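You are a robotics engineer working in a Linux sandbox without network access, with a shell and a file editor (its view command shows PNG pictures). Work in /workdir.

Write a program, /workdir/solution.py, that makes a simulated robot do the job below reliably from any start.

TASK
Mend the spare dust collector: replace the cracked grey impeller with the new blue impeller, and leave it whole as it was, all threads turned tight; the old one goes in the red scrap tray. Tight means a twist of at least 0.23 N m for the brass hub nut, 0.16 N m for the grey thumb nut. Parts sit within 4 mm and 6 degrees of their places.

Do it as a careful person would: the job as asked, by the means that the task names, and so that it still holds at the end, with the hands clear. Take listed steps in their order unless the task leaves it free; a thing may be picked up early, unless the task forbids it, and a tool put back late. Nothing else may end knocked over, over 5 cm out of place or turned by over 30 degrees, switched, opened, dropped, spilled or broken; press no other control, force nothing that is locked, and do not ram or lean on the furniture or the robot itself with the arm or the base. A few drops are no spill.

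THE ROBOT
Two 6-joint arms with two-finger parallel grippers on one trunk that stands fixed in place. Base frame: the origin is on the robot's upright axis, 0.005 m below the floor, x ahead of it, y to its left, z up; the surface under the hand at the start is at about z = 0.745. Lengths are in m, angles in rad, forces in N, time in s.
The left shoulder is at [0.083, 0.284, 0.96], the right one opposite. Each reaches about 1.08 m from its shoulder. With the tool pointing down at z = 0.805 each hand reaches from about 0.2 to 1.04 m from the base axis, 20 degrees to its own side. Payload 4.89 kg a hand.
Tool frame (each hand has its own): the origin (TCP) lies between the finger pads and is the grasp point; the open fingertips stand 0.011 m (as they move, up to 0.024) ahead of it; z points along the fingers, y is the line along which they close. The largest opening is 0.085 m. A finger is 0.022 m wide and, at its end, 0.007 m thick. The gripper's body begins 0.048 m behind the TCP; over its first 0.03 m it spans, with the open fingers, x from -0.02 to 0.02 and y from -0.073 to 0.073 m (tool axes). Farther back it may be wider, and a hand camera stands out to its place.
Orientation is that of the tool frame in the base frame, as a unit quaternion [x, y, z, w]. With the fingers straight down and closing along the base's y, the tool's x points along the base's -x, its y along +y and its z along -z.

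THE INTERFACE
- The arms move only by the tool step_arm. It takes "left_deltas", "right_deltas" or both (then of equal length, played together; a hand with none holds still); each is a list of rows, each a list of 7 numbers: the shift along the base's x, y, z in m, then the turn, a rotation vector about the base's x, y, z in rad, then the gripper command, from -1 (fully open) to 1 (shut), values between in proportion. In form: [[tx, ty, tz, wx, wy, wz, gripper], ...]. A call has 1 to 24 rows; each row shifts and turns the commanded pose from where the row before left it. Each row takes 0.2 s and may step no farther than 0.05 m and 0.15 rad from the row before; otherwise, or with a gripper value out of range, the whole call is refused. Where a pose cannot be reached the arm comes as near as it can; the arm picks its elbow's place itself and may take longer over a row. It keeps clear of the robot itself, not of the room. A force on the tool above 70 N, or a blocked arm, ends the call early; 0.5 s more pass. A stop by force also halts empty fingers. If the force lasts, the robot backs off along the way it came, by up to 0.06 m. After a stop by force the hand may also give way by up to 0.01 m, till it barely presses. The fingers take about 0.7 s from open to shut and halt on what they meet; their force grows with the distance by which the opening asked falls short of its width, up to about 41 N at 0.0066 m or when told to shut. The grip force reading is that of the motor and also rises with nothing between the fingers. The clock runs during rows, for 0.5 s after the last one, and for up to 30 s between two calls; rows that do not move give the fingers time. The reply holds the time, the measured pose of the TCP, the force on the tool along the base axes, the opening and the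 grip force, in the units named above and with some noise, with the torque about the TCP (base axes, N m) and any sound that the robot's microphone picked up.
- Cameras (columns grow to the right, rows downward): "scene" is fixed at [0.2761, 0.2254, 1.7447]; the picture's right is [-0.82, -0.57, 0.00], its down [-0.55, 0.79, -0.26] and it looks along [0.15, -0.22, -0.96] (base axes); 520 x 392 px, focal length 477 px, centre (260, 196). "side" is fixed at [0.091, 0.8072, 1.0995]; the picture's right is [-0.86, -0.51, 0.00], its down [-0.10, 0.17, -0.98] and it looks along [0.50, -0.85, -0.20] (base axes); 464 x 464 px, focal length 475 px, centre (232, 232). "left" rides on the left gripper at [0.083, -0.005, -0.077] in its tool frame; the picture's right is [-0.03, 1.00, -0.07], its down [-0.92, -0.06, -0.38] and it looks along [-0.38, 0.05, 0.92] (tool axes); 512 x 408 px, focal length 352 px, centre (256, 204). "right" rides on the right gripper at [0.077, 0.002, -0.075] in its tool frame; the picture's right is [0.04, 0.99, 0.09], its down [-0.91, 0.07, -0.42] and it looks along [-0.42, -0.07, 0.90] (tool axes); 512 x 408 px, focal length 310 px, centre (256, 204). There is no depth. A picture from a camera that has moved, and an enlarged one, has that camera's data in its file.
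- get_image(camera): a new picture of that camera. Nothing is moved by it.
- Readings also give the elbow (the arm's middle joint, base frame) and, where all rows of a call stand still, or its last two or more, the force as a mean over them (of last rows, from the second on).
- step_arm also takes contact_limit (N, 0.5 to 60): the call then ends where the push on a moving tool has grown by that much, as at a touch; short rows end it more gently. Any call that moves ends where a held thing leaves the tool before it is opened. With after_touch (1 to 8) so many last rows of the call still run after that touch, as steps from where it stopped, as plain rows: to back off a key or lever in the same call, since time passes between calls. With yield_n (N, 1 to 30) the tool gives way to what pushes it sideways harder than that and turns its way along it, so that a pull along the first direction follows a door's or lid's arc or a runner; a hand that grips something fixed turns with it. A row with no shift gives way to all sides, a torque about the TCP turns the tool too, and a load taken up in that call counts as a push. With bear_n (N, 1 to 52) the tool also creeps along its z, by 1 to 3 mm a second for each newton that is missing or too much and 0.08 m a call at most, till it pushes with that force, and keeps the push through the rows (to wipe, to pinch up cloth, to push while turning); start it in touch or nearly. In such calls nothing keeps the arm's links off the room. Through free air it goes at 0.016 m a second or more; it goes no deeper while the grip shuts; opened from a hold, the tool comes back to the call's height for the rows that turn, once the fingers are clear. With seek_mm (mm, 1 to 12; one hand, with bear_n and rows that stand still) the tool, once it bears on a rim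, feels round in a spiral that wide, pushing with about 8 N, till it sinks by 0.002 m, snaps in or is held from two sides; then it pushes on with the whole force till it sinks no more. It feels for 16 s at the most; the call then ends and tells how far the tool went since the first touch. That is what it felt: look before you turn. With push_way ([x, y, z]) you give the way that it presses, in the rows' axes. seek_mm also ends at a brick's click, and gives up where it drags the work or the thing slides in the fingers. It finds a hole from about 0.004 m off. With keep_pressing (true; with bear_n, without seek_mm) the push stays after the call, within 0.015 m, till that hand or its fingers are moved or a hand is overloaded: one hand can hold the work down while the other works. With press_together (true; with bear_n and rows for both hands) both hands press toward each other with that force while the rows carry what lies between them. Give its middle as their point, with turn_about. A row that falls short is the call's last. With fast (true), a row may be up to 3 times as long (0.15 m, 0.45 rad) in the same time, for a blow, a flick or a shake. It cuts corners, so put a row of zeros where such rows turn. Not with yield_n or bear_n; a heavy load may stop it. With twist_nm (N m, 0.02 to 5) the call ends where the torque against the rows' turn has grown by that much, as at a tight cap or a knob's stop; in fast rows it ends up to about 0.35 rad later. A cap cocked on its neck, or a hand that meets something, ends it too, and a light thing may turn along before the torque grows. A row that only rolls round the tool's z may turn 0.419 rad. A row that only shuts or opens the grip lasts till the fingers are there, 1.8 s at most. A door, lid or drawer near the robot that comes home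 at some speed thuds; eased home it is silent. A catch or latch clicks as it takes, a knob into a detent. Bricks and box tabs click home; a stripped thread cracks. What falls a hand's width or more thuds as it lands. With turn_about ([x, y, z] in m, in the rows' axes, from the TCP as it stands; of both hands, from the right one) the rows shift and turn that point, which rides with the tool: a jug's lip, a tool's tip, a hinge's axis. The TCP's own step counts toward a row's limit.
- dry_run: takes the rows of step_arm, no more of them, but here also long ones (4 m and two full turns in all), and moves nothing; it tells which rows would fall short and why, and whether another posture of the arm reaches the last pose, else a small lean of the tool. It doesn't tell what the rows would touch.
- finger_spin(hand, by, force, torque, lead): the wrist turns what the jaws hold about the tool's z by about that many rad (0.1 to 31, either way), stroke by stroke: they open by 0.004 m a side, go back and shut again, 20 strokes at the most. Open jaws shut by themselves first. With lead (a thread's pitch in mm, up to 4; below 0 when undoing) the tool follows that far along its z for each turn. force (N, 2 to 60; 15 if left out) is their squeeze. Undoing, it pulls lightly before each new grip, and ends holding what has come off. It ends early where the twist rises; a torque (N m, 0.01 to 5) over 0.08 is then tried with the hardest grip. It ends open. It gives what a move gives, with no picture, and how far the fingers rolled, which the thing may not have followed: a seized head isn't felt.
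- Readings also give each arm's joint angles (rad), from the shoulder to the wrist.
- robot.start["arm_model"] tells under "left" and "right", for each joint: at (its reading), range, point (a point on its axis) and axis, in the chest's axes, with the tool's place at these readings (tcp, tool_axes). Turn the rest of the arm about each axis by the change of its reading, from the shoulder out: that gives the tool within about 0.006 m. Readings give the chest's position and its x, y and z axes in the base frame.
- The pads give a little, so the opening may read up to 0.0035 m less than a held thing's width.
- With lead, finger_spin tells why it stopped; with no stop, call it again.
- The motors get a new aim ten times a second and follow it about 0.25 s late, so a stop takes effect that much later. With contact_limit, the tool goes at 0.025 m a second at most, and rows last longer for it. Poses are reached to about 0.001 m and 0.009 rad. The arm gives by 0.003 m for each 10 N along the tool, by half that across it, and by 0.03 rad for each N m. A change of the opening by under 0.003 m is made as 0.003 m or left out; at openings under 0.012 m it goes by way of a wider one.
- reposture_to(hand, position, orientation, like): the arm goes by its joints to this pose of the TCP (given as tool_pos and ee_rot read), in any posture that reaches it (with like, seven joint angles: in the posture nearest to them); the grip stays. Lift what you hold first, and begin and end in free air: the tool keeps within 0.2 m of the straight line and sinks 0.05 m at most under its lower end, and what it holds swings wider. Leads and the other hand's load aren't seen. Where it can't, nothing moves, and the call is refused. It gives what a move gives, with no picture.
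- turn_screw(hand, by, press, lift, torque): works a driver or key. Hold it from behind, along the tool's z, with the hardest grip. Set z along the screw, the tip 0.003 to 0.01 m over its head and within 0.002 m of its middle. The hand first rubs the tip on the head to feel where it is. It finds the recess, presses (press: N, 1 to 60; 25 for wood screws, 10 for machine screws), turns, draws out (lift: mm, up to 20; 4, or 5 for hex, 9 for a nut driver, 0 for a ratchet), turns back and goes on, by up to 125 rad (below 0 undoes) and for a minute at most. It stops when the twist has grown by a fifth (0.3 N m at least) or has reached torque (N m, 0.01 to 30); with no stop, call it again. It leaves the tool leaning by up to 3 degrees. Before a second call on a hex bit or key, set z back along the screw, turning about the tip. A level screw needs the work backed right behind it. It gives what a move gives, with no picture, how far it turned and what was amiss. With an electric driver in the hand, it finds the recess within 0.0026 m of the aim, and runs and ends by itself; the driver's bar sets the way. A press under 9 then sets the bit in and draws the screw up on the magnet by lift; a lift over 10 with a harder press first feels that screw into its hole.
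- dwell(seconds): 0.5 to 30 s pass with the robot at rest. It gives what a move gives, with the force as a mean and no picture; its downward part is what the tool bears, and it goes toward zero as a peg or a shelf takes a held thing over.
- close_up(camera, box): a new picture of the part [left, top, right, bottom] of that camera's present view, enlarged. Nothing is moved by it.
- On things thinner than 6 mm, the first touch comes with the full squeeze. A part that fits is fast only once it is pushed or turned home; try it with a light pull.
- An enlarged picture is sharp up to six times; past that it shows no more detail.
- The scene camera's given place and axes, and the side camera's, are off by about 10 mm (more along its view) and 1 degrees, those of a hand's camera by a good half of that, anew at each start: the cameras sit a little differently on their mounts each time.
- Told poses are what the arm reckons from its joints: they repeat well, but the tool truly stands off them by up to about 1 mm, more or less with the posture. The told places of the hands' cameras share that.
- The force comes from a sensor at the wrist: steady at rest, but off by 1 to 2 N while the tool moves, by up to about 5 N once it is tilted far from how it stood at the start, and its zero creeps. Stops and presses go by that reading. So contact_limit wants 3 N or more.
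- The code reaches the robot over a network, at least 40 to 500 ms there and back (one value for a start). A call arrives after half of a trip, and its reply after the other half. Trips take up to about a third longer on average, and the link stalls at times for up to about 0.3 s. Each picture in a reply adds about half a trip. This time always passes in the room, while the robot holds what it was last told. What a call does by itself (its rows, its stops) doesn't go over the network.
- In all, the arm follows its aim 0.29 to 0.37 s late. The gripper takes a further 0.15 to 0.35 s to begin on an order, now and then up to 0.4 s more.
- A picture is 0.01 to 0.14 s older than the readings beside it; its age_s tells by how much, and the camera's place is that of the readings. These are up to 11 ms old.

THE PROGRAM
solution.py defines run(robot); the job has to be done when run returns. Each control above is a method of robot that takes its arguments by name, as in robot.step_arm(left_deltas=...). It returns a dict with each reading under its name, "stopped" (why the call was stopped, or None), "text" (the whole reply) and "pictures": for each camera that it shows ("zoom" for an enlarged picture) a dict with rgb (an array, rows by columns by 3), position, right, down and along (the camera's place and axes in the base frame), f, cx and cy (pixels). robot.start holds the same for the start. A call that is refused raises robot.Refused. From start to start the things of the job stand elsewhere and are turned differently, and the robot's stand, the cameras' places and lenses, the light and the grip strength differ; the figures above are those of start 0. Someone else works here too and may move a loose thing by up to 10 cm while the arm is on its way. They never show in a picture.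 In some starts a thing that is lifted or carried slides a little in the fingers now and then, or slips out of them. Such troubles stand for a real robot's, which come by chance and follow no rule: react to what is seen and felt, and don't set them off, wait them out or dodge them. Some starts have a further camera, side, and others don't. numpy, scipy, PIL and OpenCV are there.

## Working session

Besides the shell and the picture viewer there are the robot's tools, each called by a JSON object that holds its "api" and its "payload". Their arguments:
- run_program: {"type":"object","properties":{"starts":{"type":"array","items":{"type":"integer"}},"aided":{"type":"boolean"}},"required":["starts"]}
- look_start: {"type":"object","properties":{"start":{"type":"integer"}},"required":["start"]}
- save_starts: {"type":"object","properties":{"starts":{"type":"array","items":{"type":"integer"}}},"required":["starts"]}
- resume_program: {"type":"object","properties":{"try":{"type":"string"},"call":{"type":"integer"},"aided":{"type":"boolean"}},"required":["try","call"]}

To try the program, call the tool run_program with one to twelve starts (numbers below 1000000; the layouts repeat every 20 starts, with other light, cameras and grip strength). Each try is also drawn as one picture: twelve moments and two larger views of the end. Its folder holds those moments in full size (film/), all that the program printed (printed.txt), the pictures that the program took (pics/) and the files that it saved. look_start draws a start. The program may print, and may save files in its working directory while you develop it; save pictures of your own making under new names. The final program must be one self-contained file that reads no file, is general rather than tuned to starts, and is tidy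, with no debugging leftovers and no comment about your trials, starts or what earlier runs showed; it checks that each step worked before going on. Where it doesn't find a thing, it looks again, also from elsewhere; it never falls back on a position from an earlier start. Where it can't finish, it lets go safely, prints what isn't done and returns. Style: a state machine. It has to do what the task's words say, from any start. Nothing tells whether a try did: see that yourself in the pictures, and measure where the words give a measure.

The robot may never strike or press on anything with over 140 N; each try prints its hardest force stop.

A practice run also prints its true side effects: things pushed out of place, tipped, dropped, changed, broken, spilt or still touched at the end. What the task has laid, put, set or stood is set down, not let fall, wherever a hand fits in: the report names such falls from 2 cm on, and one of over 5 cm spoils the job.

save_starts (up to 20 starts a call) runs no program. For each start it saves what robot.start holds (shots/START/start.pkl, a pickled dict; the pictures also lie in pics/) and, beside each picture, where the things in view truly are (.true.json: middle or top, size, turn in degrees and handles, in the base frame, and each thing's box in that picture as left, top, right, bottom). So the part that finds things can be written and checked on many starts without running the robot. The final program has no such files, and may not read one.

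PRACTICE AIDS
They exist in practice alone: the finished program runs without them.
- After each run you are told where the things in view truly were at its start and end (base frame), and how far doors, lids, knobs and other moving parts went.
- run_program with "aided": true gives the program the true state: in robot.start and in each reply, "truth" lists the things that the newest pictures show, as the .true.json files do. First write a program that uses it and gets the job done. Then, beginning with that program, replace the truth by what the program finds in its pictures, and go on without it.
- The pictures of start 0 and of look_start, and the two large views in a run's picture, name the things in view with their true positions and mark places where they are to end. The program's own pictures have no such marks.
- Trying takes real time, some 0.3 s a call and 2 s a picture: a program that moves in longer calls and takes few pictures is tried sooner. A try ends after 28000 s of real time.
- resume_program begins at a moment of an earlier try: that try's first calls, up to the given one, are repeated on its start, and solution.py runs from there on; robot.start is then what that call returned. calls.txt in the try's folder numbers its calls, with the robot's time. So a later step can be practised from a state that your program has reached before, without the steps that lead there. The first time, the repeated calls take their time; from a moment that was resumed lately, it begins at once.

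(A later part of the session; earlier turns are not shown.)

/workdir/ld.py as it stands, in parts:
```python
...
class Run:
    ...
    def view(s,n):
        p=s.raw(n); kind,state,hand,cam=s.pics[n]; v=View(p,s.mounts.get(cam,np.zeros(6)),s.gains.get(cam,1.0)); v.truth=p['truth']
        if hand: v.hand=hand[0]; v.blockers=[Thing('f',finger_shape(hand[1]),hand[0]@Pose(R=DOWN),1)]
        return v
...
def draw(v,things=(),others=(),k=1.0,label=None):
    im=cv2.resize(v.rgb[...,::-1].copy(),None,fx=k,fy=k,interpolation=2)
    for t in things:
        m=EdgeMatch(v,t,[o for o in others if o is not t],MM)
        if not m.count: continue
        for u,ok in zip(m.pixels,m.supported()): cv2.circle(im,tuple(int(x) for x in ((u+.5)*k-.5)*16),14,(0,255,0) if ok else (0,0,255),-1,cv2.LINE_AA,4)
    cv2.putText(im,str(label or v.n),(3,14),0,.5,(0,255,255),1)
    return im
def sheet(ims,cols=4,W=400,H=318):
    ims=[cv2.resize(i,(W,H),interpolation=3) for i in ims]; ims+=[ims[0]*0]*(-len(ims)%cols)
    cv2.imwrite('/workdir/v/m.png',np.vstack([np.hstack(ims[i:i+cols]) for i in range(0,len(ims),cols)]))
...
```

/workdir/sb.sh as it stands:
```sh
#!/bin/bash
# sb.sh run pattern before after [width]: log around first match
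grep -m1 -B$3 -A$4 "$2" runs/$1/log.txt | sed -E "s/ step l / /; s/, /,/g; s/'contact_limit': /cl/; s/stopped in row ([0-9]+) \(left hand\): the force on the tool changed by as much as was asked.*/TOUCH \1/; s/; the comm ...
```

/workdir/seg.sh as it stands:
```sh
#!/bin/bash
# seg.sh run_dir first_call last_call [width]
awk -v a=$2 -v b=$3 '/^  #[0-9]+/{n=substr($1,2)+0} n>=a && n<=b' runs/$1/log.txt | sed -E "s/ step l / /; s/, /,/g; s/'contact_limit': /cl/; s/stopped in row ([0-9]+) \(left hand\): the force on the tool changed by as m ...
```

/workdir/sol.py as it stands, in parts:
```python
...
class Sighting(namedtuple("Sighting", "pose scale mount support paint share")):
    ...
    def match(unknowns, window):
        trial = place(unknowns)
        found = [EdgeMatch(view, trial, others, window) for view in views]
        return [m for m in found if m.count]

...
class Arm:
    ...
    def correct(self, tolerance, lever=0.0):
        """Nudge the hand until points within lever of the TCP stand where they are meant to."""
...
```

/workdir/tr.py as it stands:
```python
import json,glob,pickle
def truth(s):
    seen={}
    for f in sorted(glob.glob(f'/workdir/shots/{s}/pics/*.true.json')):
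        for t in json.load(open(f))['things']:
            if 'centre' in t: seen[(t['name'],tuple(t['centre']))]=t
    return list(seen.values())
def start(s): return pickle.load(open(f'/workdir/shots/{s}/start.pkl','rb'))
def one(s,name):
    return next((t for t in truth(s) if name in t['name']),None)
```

```bash
cd /workdir
grep -m1 "out of reach" runs/013_start65/log.txt | cut -c150-500; ./seg.sh 013_start75 728 775 200 | grep -v "fit grille\|fit case" | sed -E "s/ +/ /g" | cut -c1-170 | head -70
```

```text
 out of reach, approached as far as the arm can: row 14 (row 14: the arm would meet the other arm; short by 0.016 m and 0.035 rad)
 #728 pic left
 #729 1164 n5 d[86.4,41.4,-160.0] w-0.00 [0.699,0.2077,0.9569] y-0.1 t0.1 F [-0.5,-0.4,0.9] T [0.05,-0.08,0.0] g 0.0339 0.1 
 #730 1165 n2 d[0.0,0.0,0.0] w0.00 [0.6987,0.2076,0.957] y-0.1 t0.0 F [-1.2,-0.1,0.4] T [0.0,-0.18,0.0] g 0.0339 0.1 
 #731 pic left
 fit second thumb nut #722 dof3 [0.7549 0.1547 0.8357] yaw -42.1 tilt 0.0 sc 1.045 sup 0.90 paint 1.00 share 1.00 moved [-0.8 -0.7 0. ]
STATE inspect fit first thumb nut t=1165 call=731 cpu=50
 #732 1167 n4 d[0.0,0.0,0.0] w-1.54 [0.6988,0.2077,0.957] y-88.5 t0.2 F [-0.8,0.5,0.5] T [-0.06,-0.12,0.01] g 0.0339 0.0 
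 #733 1169 n3 d[-0.0,-117.5,-62.7] w-0.17 [0.6989,0.0913,0.8947] y-98.1 t0.3 F [-0.5,0.8,0.6] T [-0.1,-0.09,0.0] g 0.0339 0.1 
 #734 1171 n3 d[0.0,0.0,-55.0] w0.00 [0.6996,0.0912,0.8563] y-98.1 t0.5 F [-7.6,2.9,38.7] T [0.47,0.4,0.01] g 0.0431 17.8 
 #735 pic left
 fit first thumb nut #735 dof3 [0.6954 0.0888 0.8357] yaw 21.9 tilt 0.0 sc 1.045 sup 0.16 paint 0.62 share 1.00 moved [-4.1 -0.6 0. ]
 fit first thumb nut #735 dof3 [0.8094 0.1407 0.7372] yaw 0.0 tilt 0.0 sc 1.045 sup 0.00 paint 0.00 share 0.00 moved [0. 0. 0.]
 fit first thumb nut #735 dof3 [0.7562 0.1547 0.8357] yaw 0.0 tilt 0.0 sc 1.045 sup 0.70 paint 1.00 share 0.23 moved [0.8 0.2 0. ]
 fit first thumb nut #735 dof3 [0.7007 0.1135 0.8357] yaw 0.0 tilt 0.0 sc 1.045 sup 0.22 paint 1.00 share 0.71 moved [-0.3 1.3 0. ]
 fit first thumb nut #735 dof3 [0.7045 0.1101 0.8357] yaw 0.0 tilt 0.0 sc 1.045 sup 0.22 paint 1.00 share 0.90 moved [-0.5 0.3 0. ]
 fit first thumb nut #735 dof3 [0.7441 0.1514 0.8357] yaw 0.0 tilt 0.0 sc 1.045 sup 0.26 paint 1.00 share 0.82 moved [-4. -0.7 0. ]
 #736 1173 n2 d[0.0,0.0,55.0] w0.00 [0.6996,0.0916,0.8943] y-98.0 t0.2 F [-0.7,1.0,-0.2] T [-0.14,-0.11,-0.02] g 0.0325 0.0 stopped in row 2 (left hand): the held thing l
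Setback: the left arm was stopped: stopped in row 2 (left hand): the held thing left the tool
STATE recover fit first thumb nut t=1173 call=736 cpu=50
 #737 1176 n10 d[0.1,-0.0,40.0] w0.00 {cl8} [0.6994,0.0904,0.9336] y-98.1 t0.2 F [-1.0,0.7,0.7] T [-0.08,-0.15,0.0] g 0.0325 0.1 
STATE inspect fit first thumb nut t=1176 call=737 cpu=50
 #738 1178 n4 d[0.0,0.0,0.0] w1.55 [0.6992,0.0904,0.9339] y-9.1 t0.2 F [-0.6,0.1,0.6] T [-0.01,-0.08,-0.01] g 0.0325 0.0 
 #739 1180 n5 d[-0.3,114.9,182.9] w0.16 [0.6988,0.2053,1.1171] y-0.2 t0.3 F [-0.6,0.6,0.6] T [-0.08,-0.09,0.0] g 0.0325 0.0 
 #740 1181 n2 d[0.0,0.0,0.0] w-0.00 [0.6988,0.2053,1.1171] y-0.2 t0.3 F [-0.5,0.7,1.1] T [-0.09,-0.07,0.0] g 0.0325 0.0 
 #741 pic left
 T fan guard [0.699,0.207,0.812] -42.0 0 [0.805,0.818]
 #742 1184 n5 d[-0.6,0.1,-160.0] w0.00 [0.698,0.2051,0.9565] y-0.2 t0.3 F [-0.5,0.2,0.2] T [-0.02,-0.08,0.0] g 0.0325 0.0 
 #743 pic left
 #744 1186 n4 d[0.0,0.0,0.0] w-1.54 [0.6983,0.2049,0.9566] y-88.7 t0.2 F [-0.8,0.8,1.0] T [-0.11,-0.1,0.0] g 0.0325 0.0 
 #745 1188 n3 d[0.2,-116.7,-62.7] w-0.17 [0.6983,0.0894,0.894] y-98.1 t0.1 F [-0.7,0.4,1.1] T [-0.05,-0.11,0.0] g 0.0325 0.1 
 #746 1190 n3 d[0.0,0.0,-55.0] w0.00 [0.6992,0.0891,0.8577] y-98.0 t0.6 F [-8.8,2.5,37.3] T [0.36,-0.11,0.04] g 0.0344 12.4 
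 #747 pic left
 fit first thumb nut #747 dof3 [0.7021 0.0833 0.8357] yaw 22.0 tilt 0.0 sc 1.045 sup 0.12 paint 0.25 share 1.00 moved [ 2.8 -6. 0. ]
 fit first thumb nut #747 dof3 [0.811 0.1429 0.7372] yaw 0.0 tilt 0.0 sc 1.045 sup 0.00 paint 0.00 share 0.00 moved [0. 0. 0.]
 fit first thumb nut #747 dof3 [0.8118 0.1461 0.7372] yaw 0.0 tilt 0.0 sc 1.045 sup 0.00 paint 0.00 share 0.00 moved [0. 0. 0.]
 fit first thumb nut #747 dof3 [0.7003 0.1119 0.8357] yaw 0.0 tilt 0.0 sc 1.045 sup 0.20 paint 1.00 share 0.73 moved [-0.6 0.1 0. ]
 fit first thumb nut #747 dof3 [0.7025 0.1089 0.8357] yaw 0.0 tilt 0.0 sc 1.045 sup 0.24 paint 1.00 share 0.88 moved [-1.5 -0.5 0. ]
 fit first thumb nut #747 dof3 [0.6986 0.107 0.8357] yaw 0.0 tilt 0.0 sc 1.045 sup 0.18 paint 1.00 share 0.81 moved [-0.6 -0.8 0. ]
 fit first thumb nut #747 dof3 [0.7435 0.1513 0.8357] yaw 0.0 tilt 0.0 sc 1.045 sup 0.27 paint 1.00 share 0.85 moved [-4.5 -0.5 0. ]
 #748 1192 n2 d[0.0,0.0,55.0] w0.00 [0.6981,0.0882,0.8944] y-98.1 t0.0 F [-0.5,0.4,0.5] T [-0.04,-0.07,-0.01] g 0.0325 0.0 
 #749 1194 n5 d[0.0,0.0,0.0] w1.71 [0.6979,0.0882,0.8941] y0.3 t0.1 F [-0.8,0.9,1.6] T [-0.12,-0.11,-0.01] g 0.0325 0.0 
 #750 1196 n5 d[0.3,-0.6,222.7] w-0.00 [0.6985,0.0881,1.1166] y0.2 t0.1 F [-1.2,1.3,0.5] T [-0.18,-0.18,-0.01] g 0.0325 0.1 
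 #751 1197 n2 d[0.0,0.0,0.0] w0.00 [0.6986,0.088,1.1168] y0.2 t0.1 F [-0.9,1.4,0.9] T [-0.2,-0.12,0.0] g 0.0325 0.0 
 #752 pic left
 fit first thumb nut #752 dof3 [0.7027 0.0878 0.8357] yaw 22.0 tilt 0.0 sc 1.045 sup 0.45 paint 0.81 share 1.00 moved [ 3.4 -1.5 0. ]
 fit first thumb nut #752 dof3 [0.7149 0.0743 0.7372] yaw 0.0 tilt 0.0 sc 1.045 sup 0.97 paint 1.00 share 0.83 moved [-0.6 0.1 0. ]
 fit first thumb nut #752 dof3 [0.7943 0.1756 0.7372] yaw 0.0 tilt 0.0 sc 1.045 sup 0.00 paint 0.00 share 0.00 moved [0. 0. 0.]
 fit first thumb nut #752 dof3 [0.7552 0.155 0.8357] yaw 0.0 tilt 0.0 sc 1.045 sup 1.00 paint 1.00 share 0.46 moved [-0.3 0.4 0. ]
 fit first thumb nut #752 dof3 [ 0.8919 -0.137 0.7412] yaw 0.0 tilt 0.0 sc 1.045 sup 0.00 paint 0.00 share 0.00 moved [-0.2 -0.6 0. ]
 fit first thumb nut #752 dof3 [ 0.8902 -0.1433 0.7412] yaw 0.0 tilt 0.0 sc 1.045 sup 0.00 paint 0.00 share 0.00 moved [0. 0. 0.]
 #753 1201 n5 d[0.0,0.0,0.0] w1.97 [0.6985,0.088,1.1168] y113.0 t0.1 F [-0.3,0.3,1.3] T [-0.04,-0.04,-0.01] g 0.0325 0.0 
 #754 1202 n5 d[15.6,-15.0,-222.7] w-0.01 [0.7144,0.0726,0.8943] y111.8 t0.2 F [-0.6,0.5,1.4] T [-0.08,-0.07,0.01] g 0.0325 0.0 
 #755 1204 n3 d[0.0,0.0,-55.0] w-0.00 [0.7145,0.073,0.8394] y111.8 t0.2 F [-0.7,1.2,1.3] T [-0.17,-0.11,0.0] g 0.0325 0.1 
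 #756 pic left
 fit first thumb nut #756 dof3 [0.7151 0.0738 0.7372] yaw 22.0 tilt 0.0 sc 1.045 sup 0.97 paint 1.00 share 1.00 moved [ 0.1 -0.6 0. ]
STATE pick_up fit first thumb nut t=1204 call=756 cpu=53
 #757 1205 n2 d[0.1,-0.6,-25.0] w-0.00 [0.7145,0.0726,0.8146] y111.8 t0.2 F [-0.7,1.1,0.9] T [-0.15,-0.1,0.0] g 0.0325 0.0 
 #758 pic left
 fit first thumb nut #758 dof3 [0.7151 0.0736 0.7372] yaw 22.0 tilt 0.0 sc 1.045 sup 0.88 paint 1.00 share 1.00 moved [ 0. -0.2 0. ]
 #759 1206 n1 d[0.0,-0.2,-36.5] w0.00 [0.7144,0.0719,0.7783] y111.8 t0.1 F [-1.1,0.3,0.8] T [-0.05,-0.15,0.0] g 0.0325 0.1 
 #760 1207 n1 d[0.5,1.2,-0.2] w0.00 [0.7154,0.0736,0.7782] y111.8 t0.2 F [-0.9,0.1,0.5] T [-0.02,-0.14,-0.02] g 0.0325 0.0 
 #761 1208 n4 d[0.0,0.0,-13.5] w-0.00 {cl3.0} [0.7153,0.0735,0.7718] y111.8 t0.2 F [-1.8,-0.3,2.8] T [0.09,-0.2,0.04] g 0.0325 0.2 TOUCH 4
Setback: the fingers met something above the first thumb nut
STATE recover fit first thumb nut t=1208 call=761 cpu=53
 #762 1211 n11 d[0.0,-0.1,40.0] w0.00 {cl8} [0.7154,0.0731,0.8111] y111.8 t0.2 F [-0.2,0.2,0.1] T [-0.02,-0.04,-0.01] g 0.0325 0.1 
STATE inspect fit first thumb nut t=1211 call=762 cpu=53
 #763 1212 n2 d[0.0,0.0,82.7] w0.00 [0.7152,0.0732,0.8942] y111.8 t0.2 F [-0.7,0.8,0.6] T [-0.1,-0.1,-0.01] g 0.0325 0.0 
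 #764 1214 n6 d[0.0,0.0,0.0] w-2.13 [0.7152,0.0734,0.8942] y-10.4 t0.1 F [0.1,0.4,1.4] T [-0.06,0.02,-0.01] g 0.0325 0.1 
 #765 1216 n6 d[-16.1,133.0,222.7] w0.18 [0.6986,0.2067,1.1167] y0.1 t0.3 F [-1.4,0.7,-0.1] T [-0.09,-0.2,0.0] g 0.0325 0.0 
 #766 1217 n2 d[0.0,0.0,0.0] w0.00 [0.6985,0.2063,1.1163] y0.1 t0.3 F [-0.5,1.4,0.5] T [-0.19,-0.09,0.0] g 0.0325 0.0 
```

```bash
cd /workdir && for s in 75 81 82; do echo "== $s"; grep -E "^  #[0-9]+ [0-9]|^STATE|^Setback" runs/013_start$s/log.txt | grep -B3 "passed its limit" | grep -v "^Setback" | sed -E "s/ step l / /; s/, /,/g; s/'contact_limit': /cl/; s/ T \[[^]]*\]//; s/stopped in row ([0-9]+) .*limit at ([0-9]+).*/STOP r\1 \2N/; s/ +/ /g" | cut -c1-140; done | head -60
```

```text
== 75
 #817 1279 n1 d[-0.6,0.3,-6.1] w-0.00 [0.7165,0.0727,0.7863] y112.2 t0.2 F [-6.0,1.0,43.5] g 0.0347 0.0 
 #818 1280 n1 d[-1.1,0.8,-5.8] w-0.00 [0.7164,0.073,0.7862] y112.2 t0.3 F [-5.0,-0.3,54.8] g 0.0347 0.0 
 #819 1281 n1 d[-1.0,0.6,-5.8] w-0.00 [0.7164,0.0726,0.7861] y112.0 t0.3 F [-5.6,-2.5,64.5] g 0.0347 0.0 
 #820 1282 n1 d[-1.0,0.9,-5.7] w-0.00 [0.7171,0.0724,0.7832] y112.0 t0.6 F [-0.2,-0.4,1.5] g 0.0347 0.2 stops so far: 1,the hardest at 76 N 
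--
STATE pick_up fit first thumb nut t=1378 call=894 cpu=73
 #895 1380 n6 d[0.0,0.0,0.0] w2.40 [0.6944,0.0041,0.9372] y137.9 t0.2 F [-1.2,0.4,0.5] g 0.0344 0.0 stops so far: 1,the hardest at 76 N
 #896 1382 n4 d[-0.6,59.6,-42.5] w0.07 [0.6943,0.0636,0.8949] y142.2 t20.0 F [-1.2,0.8,2.2] g 0.0344 0.1 stops so far: 1,the hardest at 76 N
 #897 1383 n3 d[0.0,0.0,-83.5] w0.00 [0.6939,0.0636,0.8527] y142.2 t20.1 F [-3.7,0.5,5.9] g 0.0344 0.6 stops so far: 2,the hardest at 90 N |
--
STATE pick_up fit first thumb nut t=1410 call=916 cpu=76
 #917 1412 n6 d[0.0,0.0,0.0] w2.41 [0.6994,0.0059,0.9364] y138.1 t0.3 F [-0.7,0.2,1.5] g 0.0339 0.0 stops so far: 2,the hardest at 90 N
 #918 1414 n3 d[-3.0,57.6,-42.5] w0.07 [0.6965,0.0632,0.8931] y142.0 t19.5 F [-0.8,1.4,1.6] g 0.0339 0.1 stops so far: 2,the hardest at 90 N
 #919 1415 n3 d[0.0,0.0,-82.8] w-0.00 [0.6966,0.0634,0.8528] y142.0 t19.6 F [-3.2,1.3,6.5] g 0.0339 0.8 stops so far: 3,the hardest at 93 N 
== 81
 #682 1116 n3 d[0.0,0.0,-53.1] w0.00 [0.4385,-0.0596,0.8491] y116.7 t0.2 F [-0.5,-0.1,0.1] g 0.0336 0.0 
STATE pick_up fit first thumb nut t=1116 call=683 cpu=66
 #684 1118 n2 d[0.6,0.1,-25.0] w-0.00 [0.439,-0.0598,0.8283] y116.7 t0.4 F [-1.5,2.4,11.1] g 0.0341 1.0 
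 #686 1119 n1 d[-0.1,-0.3,-36.7] w0.00 [0.4452,-0.0655,0.8243] y116.8 t2.1 F [-0.6,0.0,0.1] g 0.0341 0.3 stops so far: 1,the hardest at 81 N
--
 #822 1301 n1 d[0.0,0.0,0.0] w-0.32 [0.8788,0.1976,1.0809] y-18.9 t1.3 F [0.0,0.0,0.1] g 0.0852 0.1 stops so far: 1,the hardest at 81 N
 #823 1303 n7 d[-100.0,243.2,-69.0] w0.32 [0.7801,0.44,1.0257] y-0.1 t2.9 F [3.0,-2.3,27.1] g 0.0845 0.0 stops so far: 1,the hardest at 81 N
 #824 1304 n2 d[0.0,0.0,-15.0] w-0.00 [0.7778,0.4394,1.0198] y-0.2 t3.6 F [-7.0,-2.1,42.4] g 0.0811 0.0 stops so far: 1,the hardest at 81 N
 #826 1305 n2 d[0.0,70.0,-50.0] w0.00 [0.7783,0.4672,1.0212] y-1.3 t5.7 F [-2.9,-0.5,28.6] g 0.084 0.0 stops so far: 2,the hardest at 89 N |
--
 #848 1337 n1 d[0.0,0.0,0.0] w-0.32 [0.8776,0.2073,1.0688] y-18.6 t1.3 F [-0.1,0.6,-0.1] g 0.0847 0.1 stops so far: 2,the hardest at 89 N
 #849 1340 n7 d[-100.0,243.2,-69.0] w0.32 [0.7787,0.4494,0.9997] y-0.3 t1.2 F [-0.1,0.4,0.0] g 0.0847 0.0 stops so far: 2,the hardest at 89 
 #850 1341 n2 d[0.0,0.0,-15.0] w0.00 [0.7785,0.4502,0.9876] y-0.2 t0.5 F [2.0,2.6,7.5] g 0.0852 2.0 stops so far: 2,the hardest at 89 N
 #852 1342 n2 d[0.0,70.0,-50.0] w0.00 [0.7789,0.4997,0.9776] y-2.1 t5.3 F [0.1,0.7,1.1] g 0.0847 0.1 stops so far: 3,the hardest at 89 N | S
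--
 #878 1383 n2 d[0.0,0.0,0.0] w-0.00 [0.7732,0.3883,1.0334] y0.5 t1.4 F [0.0,0.3,1.7] g 0.0847 1.1 stops so far: 3,the hardest at 89 N
 #880 1384 n4 d[0.0,-140.0,44.0] w-0.00 [0.7734,0.248,1.0769] y0.5 t1.7 F [0.0,0.4,-0.4] g 0.0847 0.2 stops so far: 3,the hardest at 89 N
 #881 1386 n2 d[0.0,0.0,0.0] w0.00 [0.7734,0.2481,1.0767] y0.5 t1.5 F [0.0,0.4,-0.1] g 0.0847 0.0 stops so far: 3,the hardest at 89 N
 #883 1391 n5 d[2.7,205.2,-84.0] w0.00 [0.7762,0.4087,1.0374] y-0.5 t3.2 F [0.0,0.8,-0.3] g 0.0852 0.0 stops so far: 4,the hardest at 89 N |
--
 #909 1428 n2 d[0.0,0.0,0.0] w-0.00 [0.7717,0.3993,1.0356] y-0.1 t0.9 F [-0.1,0.2,-0.6] g 0.0852 0.0 stops so far: 4,the hardest at 89 N
 #911 1430 n4 d[0.0,-140.0,44.0] w-0.00 [0.7714,0.2594,1.0792] y0.0 t1.2 F [-0.3,0.6,-0.6] g 0.0852 0.1 stops so far: 4,the hardest at 89 N
 #912 1431 n2 d[0.0,0.0,0.0] w0.00 [0.7713,0.2593,1.0792] y0.0 t1.1 F [-0.1,0.3,-0.4] g 0.0852 0.0 stops so far: 4,the hardest at 89 N
 #914 1436 n5 d[6.1,189.7,-84.0] w0.00 [0.7769,0.4336,1.0333] y-1.3 t4.2 F [-0.1,0.8,-0.1] g 0.0857 0.1 stops so far: 5,the hardest at 89 N 
== 82
 #674 1133 n2 d[0.0,0.0,0.0] w-0.00 [0.404,0.1778,1.1121] y0.2 t0.2 F [0.2,-0.1,-0.2] g 0.0316 0.0 
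 #676 1136 n5 d[0.2,-0.3,-160.0] w0.00 [0.4051,0.1777,0.9526] y0.2 t0.3 F [0.2,0.1,0.1] g 0.0316 0.0 
 #678 1137 n3 d[-14.5,73.7,-66.8] w0.36 [0.3896,0.2513,0.885] y20.6 t0.4 F [0.3,-0.5,-0.2] g 0.0316 0.0 
 #679 1138 n3 d[0.0,0.0,-51.0] w0.00 [0.3904,0.2509,0.8507] y20.5 t0.3 F [-1.5,0.2,4.3] g 0.032 0.4 stops so far: 1,the hardest at 117 N | S
```

```bash
cd /workdir && ./sb.sh 013_start87 "^STATE line_up fit blue" 0 50 165
```

```text
STATE line_up fit blue impeller t=651 call=344 cpu=39
 #345 652 n3 d[0.0,0.0,119.6] w0.00 [0.4817,-0.2595,0.9043] y-17.1 t0.1 F [-0.4,0.5,-0.7] T [-0.05,-0.05,-0.01] g 0.0335 87.0 
 #346 655 n10 d[120.8,406.6,4.7] w0.16 [0.6031,0.1484,0.9088] y-8.3 t0.4 F [-0.8,-0.2,-0.6] T [0.04,-0.11,0.0] g 0.0335 87.7 
 #347 656 n2 d[0.0,0.0,0.0] w-0.00 [0.6029,0.1478,0.9087] y-8.3 t0.4 F [-1.0,-0.4,-0.6] T [0.06,-0.13,-0.01] g 0.0335 87.4 
 #348 pic left
 T blue impeller [0.607,0.148,0.884] 19.0 0 [0.873,0.895]
 fit blue impeller #348 dof3 [0.603 0.1477 0.8733] yaw 18.9 tilt 0.3 sup 0.84 paint 1.00 share 0.66 moved [-0.2 -0.3 -0. ]
 fit blue impeller #348 dof4 [0.6031 0.1477 0.8733] yaw 18.9 tilt 0.3 sup 0.84 paint 1.00 share 0.66 moved [-0.2 -0.3 -0.1]
 fit blue impeller #348 dof4 [0.6031 0.1477 0.8733] yaw 18.9 tilt 0.3 sup 0.84 paint 1.00 share 0.66 moved [-0.2 -0.3 2.9]
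 fit blue impeller #348 dof4 [0.6031 0.1477 0.8733] yaw 18.9 tilt 0.3 sup 0.84 paint 1.00 share 0.66 moved [-0.2 -0.3 5.9]
 fit blue impeller #348 dof4 [0.6031 0.1477 0.8733] yaw 18.9 tilt 0.3 sup 0.84 paint 1.00 share 0.66 moved [-0.2 -0.3 8.9]
 fit blue impeller #348 dof6 [0.6031 0.1477 0.8733] yaw 18.9 tilt 0.3 sup 0.84 paint 1.00 share 0.66 moved [-8.5 0.9 -1.1]
 fit blue impeller #348 dof6 [0.6031 0.1477 0.8733] yaw 18.9 tilt 0.3 sup 0.84 paint 1.00 share 0.66 moved [-4.4 0.3 -0.3]
 fit blue impeller #348 dof6 [0.6031 0.1477 0.8733] yaw 18.9 tilt 0.3 sup 0.85 paint 1.00 share 0.66 moved [-0.2 -0.3 -0.1]
 fit blue impeller #348 dof6 [0.6031 0.1477 0.8733] yaw 18.9 tilt 0.3 sup 0.84 paint 1.00 share 0.66 moved [ 4. -0.9 -0.3]
 fit blue impeller #348 dof6 [0.6031 0.1477 0.8733] yaw 18.9 tilt 0.3 sup 0.84 paint 1.00 share 0.66 moved [ 8.2 -1.5 -1. ]
 fit blue impeller #348 dof6 [0.6031 0.1477 0.8733] yaw 18.9 tilt 0.3 sup 0.85 paint 1.00 share 0.66 moved [-9.2 1.1 1.8]
 fit blue impeller #348 dof6 [0.6031 0.1477 0.8733] yaw 18.9 tilt 0.3 sup 0.85 paint 1.00 share 0.66 moved [-4.7 0.4 2.6]
 fit blue impeller #348 dof6 [0.6031 0.1477 0.8733] yaw 18.9 tilt 0.3 sup 0.84 paint 1.00 share 0.66 moved [-0.2 -0.3 2.9]
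 fit blue impeller #348 dof6 [0.6031 0.1477 0.8733] yaw 18.9 tilt 0.3 sup 0.85 paint 1.00 share 0.66 moved [ 4.4 -0.9 2.7]
 fit blue impeller #348 dof6 [0.5976 0.1472 0.8728] yaw 17.2 tilt 10.1 sup 0.39 paint 1.00 share 0.72 moved [ 3.3 -2. 1.4]
 fit blue impeller #348 dof6 [0.6031 0.1477 0.8733] yaw 18.9 tilt 0.3 sup 0.84 paint 1.00 share 0.66 moved [-9.9 1.2 4.7]
 fit blue impeller #348 dof6 [0.6031 0.1477 0.8733] yaw 18.9 tilt 0.3 sup 0.84 paint 1.00 share 0.66 moved [-5.1 0.5 5.6]
 fit blue impeller #348 dof6 [0.6031 0.1477 0.8733] yaw 18.9 tilt 0.3 sup 0.84 paint 1.00 share 0.66 moved [-0.2 -0.3 5.9]
 fit blue impeller #348 dof6 [0.603 0.1477 0.8727] yaw 18.8 tilt 0.7 sup 0.79 paint 1.00 share 0.66 moved [ 4.7 -0.9 5.1]
 fit blue impeller #348 dof6 [0.5957 0.1482 0.8673] yaw 16.5 tilt 15.8 sup 0.26 paint 1.00 share 0.75 moved [ 2.2 -1.2 -1.1]
 fit case #348 dof3 [0.6029 0.147 0.7433] yaw -125.0 tilt 0.0 sup 0.78 paint 1.00 share 0.55 moved [-0. -0. 0.]
 #349 658 n2 d[0.2,0.2,-5.0] w-0.00 [0.603,0.1477,0.9046] y-8.1 t0.4 F [-0.7,0.0,-0.4] T [0.01,-0.09,0.01] g 0.0335 87.8 
STATE insert fit blue impeller t=658 call=349 cpu=39
 #350 659 n2 d[0.0,0.0,-66.1] w0.00 [0.6029,0.1477,0.8383] y-8.3 t0.3 F [-0.7,0.0,-0.3] T [0.02,-0.07,0.0] g 0.0335 87.8 
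 #351 660 n1 d[-0.0,-0.3,-0.4] w0.00 [0.6029,0.1478,0.8383] y-8.3 t0.5 F [-0.6,0.5,-0.5] T [-0.05,-0.07,0.0] g 0.0335 87.2 
 #352 661 n1 d[-0.0,-0.4,-0.4] w0.00 [0.6034,0.1473,0.8371] y-8.3 t0.5 F [-0.5,0.3,-0.8] T [-0.02,-0.06,0.0] g 0.0335 87.0 
 #353 662 n1 d[-0.4,-0.0,0.5] w0.00 [0.6035,0.1473,0.838] y-8.3 t0.3 F [-0.6,0.1,-0.5] T [0.0,-0.06,0.0] g 0.0335 87.7 
 #354 663 n1 d[-0.4,-0.0,-0.2] w0.00 [0.6018,0.1473,0.8378] y-7.8 t0.5 F [-0.4,0.4,-0.5] T [-0.02,-0.05,0.0] g 0.0335 87.7 
 #355 664 n1 d[0.7,-0.0,-0.0] w-0.00 [0.6034,0.147,0.8379] y-8.3 t0.3 F [-0.9,-0.1,-0.2] T [0.02,-0.11,-0.01] g 0.0335 87.6 
 #356 665 n1 d[-0.4,0.2,-0.1] w0.00 [0.6024,0.1478,0.8376] y-8.1 t0.5 F [-0.4,-0.2,-0.6] T [0.03,-0.04,-0.01] g 0.0335 87.7 
 #357 666 n1 d[0.3,-0.4,0.1] w-0.00 [0.6034,0.1473,0.8375] y-8.3 t0.3 F [-0.7,0.0,-0.8] T [0.02,-0.08,0.01] g 0.0335 87.8 
 #358 668 n19 d[0.0,0.0,-43.7] w0.00 {cl3.0} [0.6026,0.1471,0.8323] y-8.3 t0.3 F [-0.5,0.2,-0.7] T [0.0,-0.05,-0.01] g 0.0335 87.9 TOUCH 5
 #359 pic left
 T blue impeller [0.607,0.148,0.808] 19.0 0 [0.797,0.819]
 fit blue impeller #359 dof3 [0.6027 0.1469 0.7969] yaw 18.9 tilt 0.3 sup 0.86 paint 1.00 share 0.65 moved [-0.1 -0.1 -0. ]
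 fit blue impeller #359 dof4 [0.6027 0.1469 0.797 ] yaw 18.9 tilt 0.3 sup 0.86 paint 1.00 share 0.65 moved [-0.1 -0.1 0. ]
 fit blue impeller #359 dof4 [0.6027 0.1469 0.797 ] yaw 18.9 tilt 0.3 sup 0.86 paint 1.00 share 0.65 moved [-0.1 -0.1 3. ]
 fit blue impeller #359 dof4 [0.6027 0.1469 0.7969] yaw 18.9 tilt 0.3 sup 0.86 paint 1.00 share 0.65 moved [-0.1 -0.1 6. ]
 fit blue impeller #359 dof4 [0.6027 0.1469 0.797 ] yaw 18.9 tilt 0.3 sup 0.86 paint 1.00 share 0.65 moved [-0.1 -0.1 9. ]
 fit blue impeller #359 dof6 [0.6026 0.1469 0.797 ] yaw 18.9 tilt 0.2 sup 0.86 paint 1.00 share 0.65 moved [-8.5 1.1 -1. ]
 fit blue impeller #359 dof6 [0.6026 0.1469 0.797 ] yaw 18.9 tilt 0.2 sup 0.86 paint 1.00 share 0.65 moved [-4.3 0.5 -0.2]
 fit blue impeller #359 dof6 [0.6026 0.1469 0.797 ] yaw 18.9 tilt 0.2 sup 0.86 paint 1.00 share 0.65 moved [-0.1 -0.1 0.1]
 fit blue impeller #359 dof6 [0.6026 0.1469 0.797 ] yaw 18.9 tilt 0.2 sup 0.86 paint 1.00 share 0.65 moved [ 4. -0.7 -0.2]
 fit blue impeller #359 dof6 [0.6027 0.1469 0.797 ] yaw 18.9 tilt 0.2 sup 0.86 paint 1.00 share 0.65 moved [ 8.2 -1.3 -0.9]
 fit blue impeller #359 dof6 [0.6026 0.1469 0.797 ] yaw 18.9 tilt 0.2 sup 0.86 paint 1.00 share 0.65 moved [-9.2 1.2 1.9]
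```

```bash
cd /workdir
cat > touches.sh <<'E'
#!/bin/bash
# touches.sh RUN : where each insert touched
awk '/^STATE/{ins=($2=="insert"); if(ins) printf "\n%s %s:", $4,$5} ins&&/contact_limit/{match($0,/\} \[[^]]*\]/); s=substr($0,RSTART+3,RLENGTH-4); gsub(/0\./,"",s); gsub(/, /,"/",s); printf " %s", s} /fit (case|grille|fan guard) .*dof3/{last=$0}' runs/$1/log.txt; echo
E
chmod +x touches.sh; for s in 87 75 71 80 81 82 83 84 86 89; do echo -n "== $s"; ./touches.sh 013_start$s | awk '{if (NF>3) print; else printf "."}'; done; grep "fit case .*dof3" runs/013_start87/log.txt | awk '$0~/sup 0\.[789]/' | sed -E "s/ sc [0-9.]+//; s/ +/ /g" | cut -c1-110 | head -20
```

```text
== 87.blue impeller: 6026/1471/8323 6028/1472/8144 6045/147/8338 6027/1474/832 6018/1483/8325 6017/147/8277 6037/1451/8339 606/1462/8335 6052/148/8335 6028/1481/8322 6018/1476/832 6018/1469/8288 6028/1445/8338 6048/1449/8337
..fan guard: 6025/1462/8671 6031/1465/8388
....== 75......second thumb: 7567/1532/8733 757/1536/873 7588/1533/8733 7575/1545/8733 7566/154/8727 7564/153/873 7574/1524/8735 7599/1535/8733 7589/1547/8732 7564/1554/8721 7551/155/8691
== 71....filter t=1131: 4556/3208/8598 4555/3212/8559
.second thumb: 5207/2761/8802 5202/2761/8803 5217/2765/8811 521/2775/881 5199/2768/88 52/2764/8771
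.== 80........== 81.blue impeller: 4358/1173/8327 4357/1172/8045
...grille t=924: 3871/1326/8816 3869/133/8812 3886/1324/8819 3864/1345/8819 3859/1334/8702
.== 82...fan guard: 5171/1248/8498 5159/1254/8234
.grille t=946: 5076/1768/8655 509/1761/8537
.== 83......second thumb: 4067/1186/8683 4068/1179/8687 4076/1182/8692 4064/1194/868 4059/1188/8655
first thumb: 2969/2153/8683 2966/2152/8681 2981/2151/869 297/216/8687 2967/2156/8683 2958/2144/8653
== 84.blue impeller: 5603/1117/8081 5606/1112/7896
.fan guard: 5617/1118/8517 5618/1124/8623 5629/1113/8637 5622/1133/8635 5604/1125/863 5609/1107/8309
filter t=940: 5614/1125/8432 5607/1113/8394
grille t=981: 524/0746/8648 5243/0741/8644 5252/0746/8652 5253/0752/8654 5233/075/8536
second thumb: 6137/0585/8644 6141/0589/865 6156/0589/8655 6148/0597/8655 6133/0588/8645 6135/0577/862
first thumb: 5079/1657/8649 5077/1651/8642 5098/1652/8653 5091/166/8653 507/1654/8644 5068/1646/8619
== 86...fan guard: 4964/2761/8526 4955/2751/8255
..second thumb: 481/2024/8648 4809/2017/8653 4828/2025/866 4807/2032/8616
first thumb: 3733/1032/8659 3735/1031/8654 3742/1027/8652 3737/1036/8658 3726/1035/866 3717/1023/866 3737/1011/8615
== 89.....second thumb: 4881/1265/8666 4881/126/8667 4893/1258/8679 4879/1272/8672 4874/127/8664 4875/1256/8645
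. fit case #238 dof3 [0.6027 0.1472 0.7433] yaw -124.9 tilt 0.0 sup 0.93 paint 1.00 share 0.76 moved [-0.4 -0.6
 fit case #300 dof3 [0.6029 0.147 0.7433] yaw -125.0 tilt 0.0 sup 0.86 paint 1.00 share 0.85 moved [ 0.2 -0.1 
 fit case #348 dof3 [0.6029 0.147 0.7433] yaw -125.0 tilt 0.0 sup 0.78 paint 1.00 share 0.55 moved [-0. -0. 0.
 fit case #457 dof3 [0.603 0.1471 0.7433] yaw -124.9 tilt 0.0 sup 0.87 paint 1.00 share 1.00 moved [0.1 0. 0. 
 fit case #457 dof3 [0.603 0.1471 0.7433] yaw -124.9 tilt 0.0 sup 0.86 paint 1.00 share 1.00 moved [ 1.3 -0.2 
 fit case #457 dof3 [0.5919 0.1312 0.7433] yaw -125.0 tilt 0.0 sup 0.72 paint 0.71 share 0.99 moved [-1.4 -1.9
 fit case #459 dof3 [0.603 0.1475 0.7433] yaw -125.0 tilt 0.0 sup 0.88 paint 1.00 share 0.95 moved [0. 0.4 0. 
 fit case #476 dof3 [0.6028 0.147 0.7433] yaw -125.0 tilt 0.0 sup 0.82 paint 1.00 share 0.52 moved [-0.3 -0.5 
 fit case #486 dof3 [0.6026 0.1472 0.7433] yaw -125.0 tilt 0.0 sup 0.77 paint 1.00 share 0.85 moved [-0.2 0.2 
 fit case #503 dof3 [0.6025 0.147 0.7433] yaw -124.9 tilt 0.0 sup 0.93 paint 1.00 share 0.78 moved [-0.1 -0.1 
 fit case #569 dof3 [0.6023 0.1471 0.7433] yaw -124.9 tilt 0.0 sup 0.91 paint 1.00 share 0.75 moved [-0.2 0.1 
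 fit case #584 dof3 [0.6029 0.147 0.7433] yaw -124.9 tilt 0.0 sup 0.99 paint 0.80 share 0.33 moved [ 0.7 -0.2 
```

```bash
cd /workdir && cat > t24.py <<'E'
from ld import *
ims=[]
R=Run('013_start81')
for n in (821,825,851): ims.append(draw(R.view(n),label='81/%d'%n))
R=Run('013_start87')
for n in (348,359): 
    job=R.job(n+1); ims.append(draw(R.view(n),[job.case],label='87/%d'%n))
for s in (80,):
    R=Run('013_start%d'%s)
    i=[k for k,l in enumerate(R.log) if 'unit cannot' in l][0]
    n=[int(l.split()[0][1:]) for l in R.log[:i] if ' pic ' in l][-1]; print(s,n,R.pics[n][1]); print(R.log[i-1]); job=R.job(n)
    ims.append(draw(R.view(n),[job.case if 'guard' in R.pics[n][1] else job.guard],label='%d/%d'%(s,n)))
sheet(ims,3)
E
python3 t24.py
```

```text
80 484 line_up fit fan guard
    fit case #484 dof3 [0.5306 0.17   0.7451] yaw -40.7 tilt 0.0 sc 1.002 sup 1.00 paint 0.00 share 0.22 moved [0.3 0.6 0. ]
```

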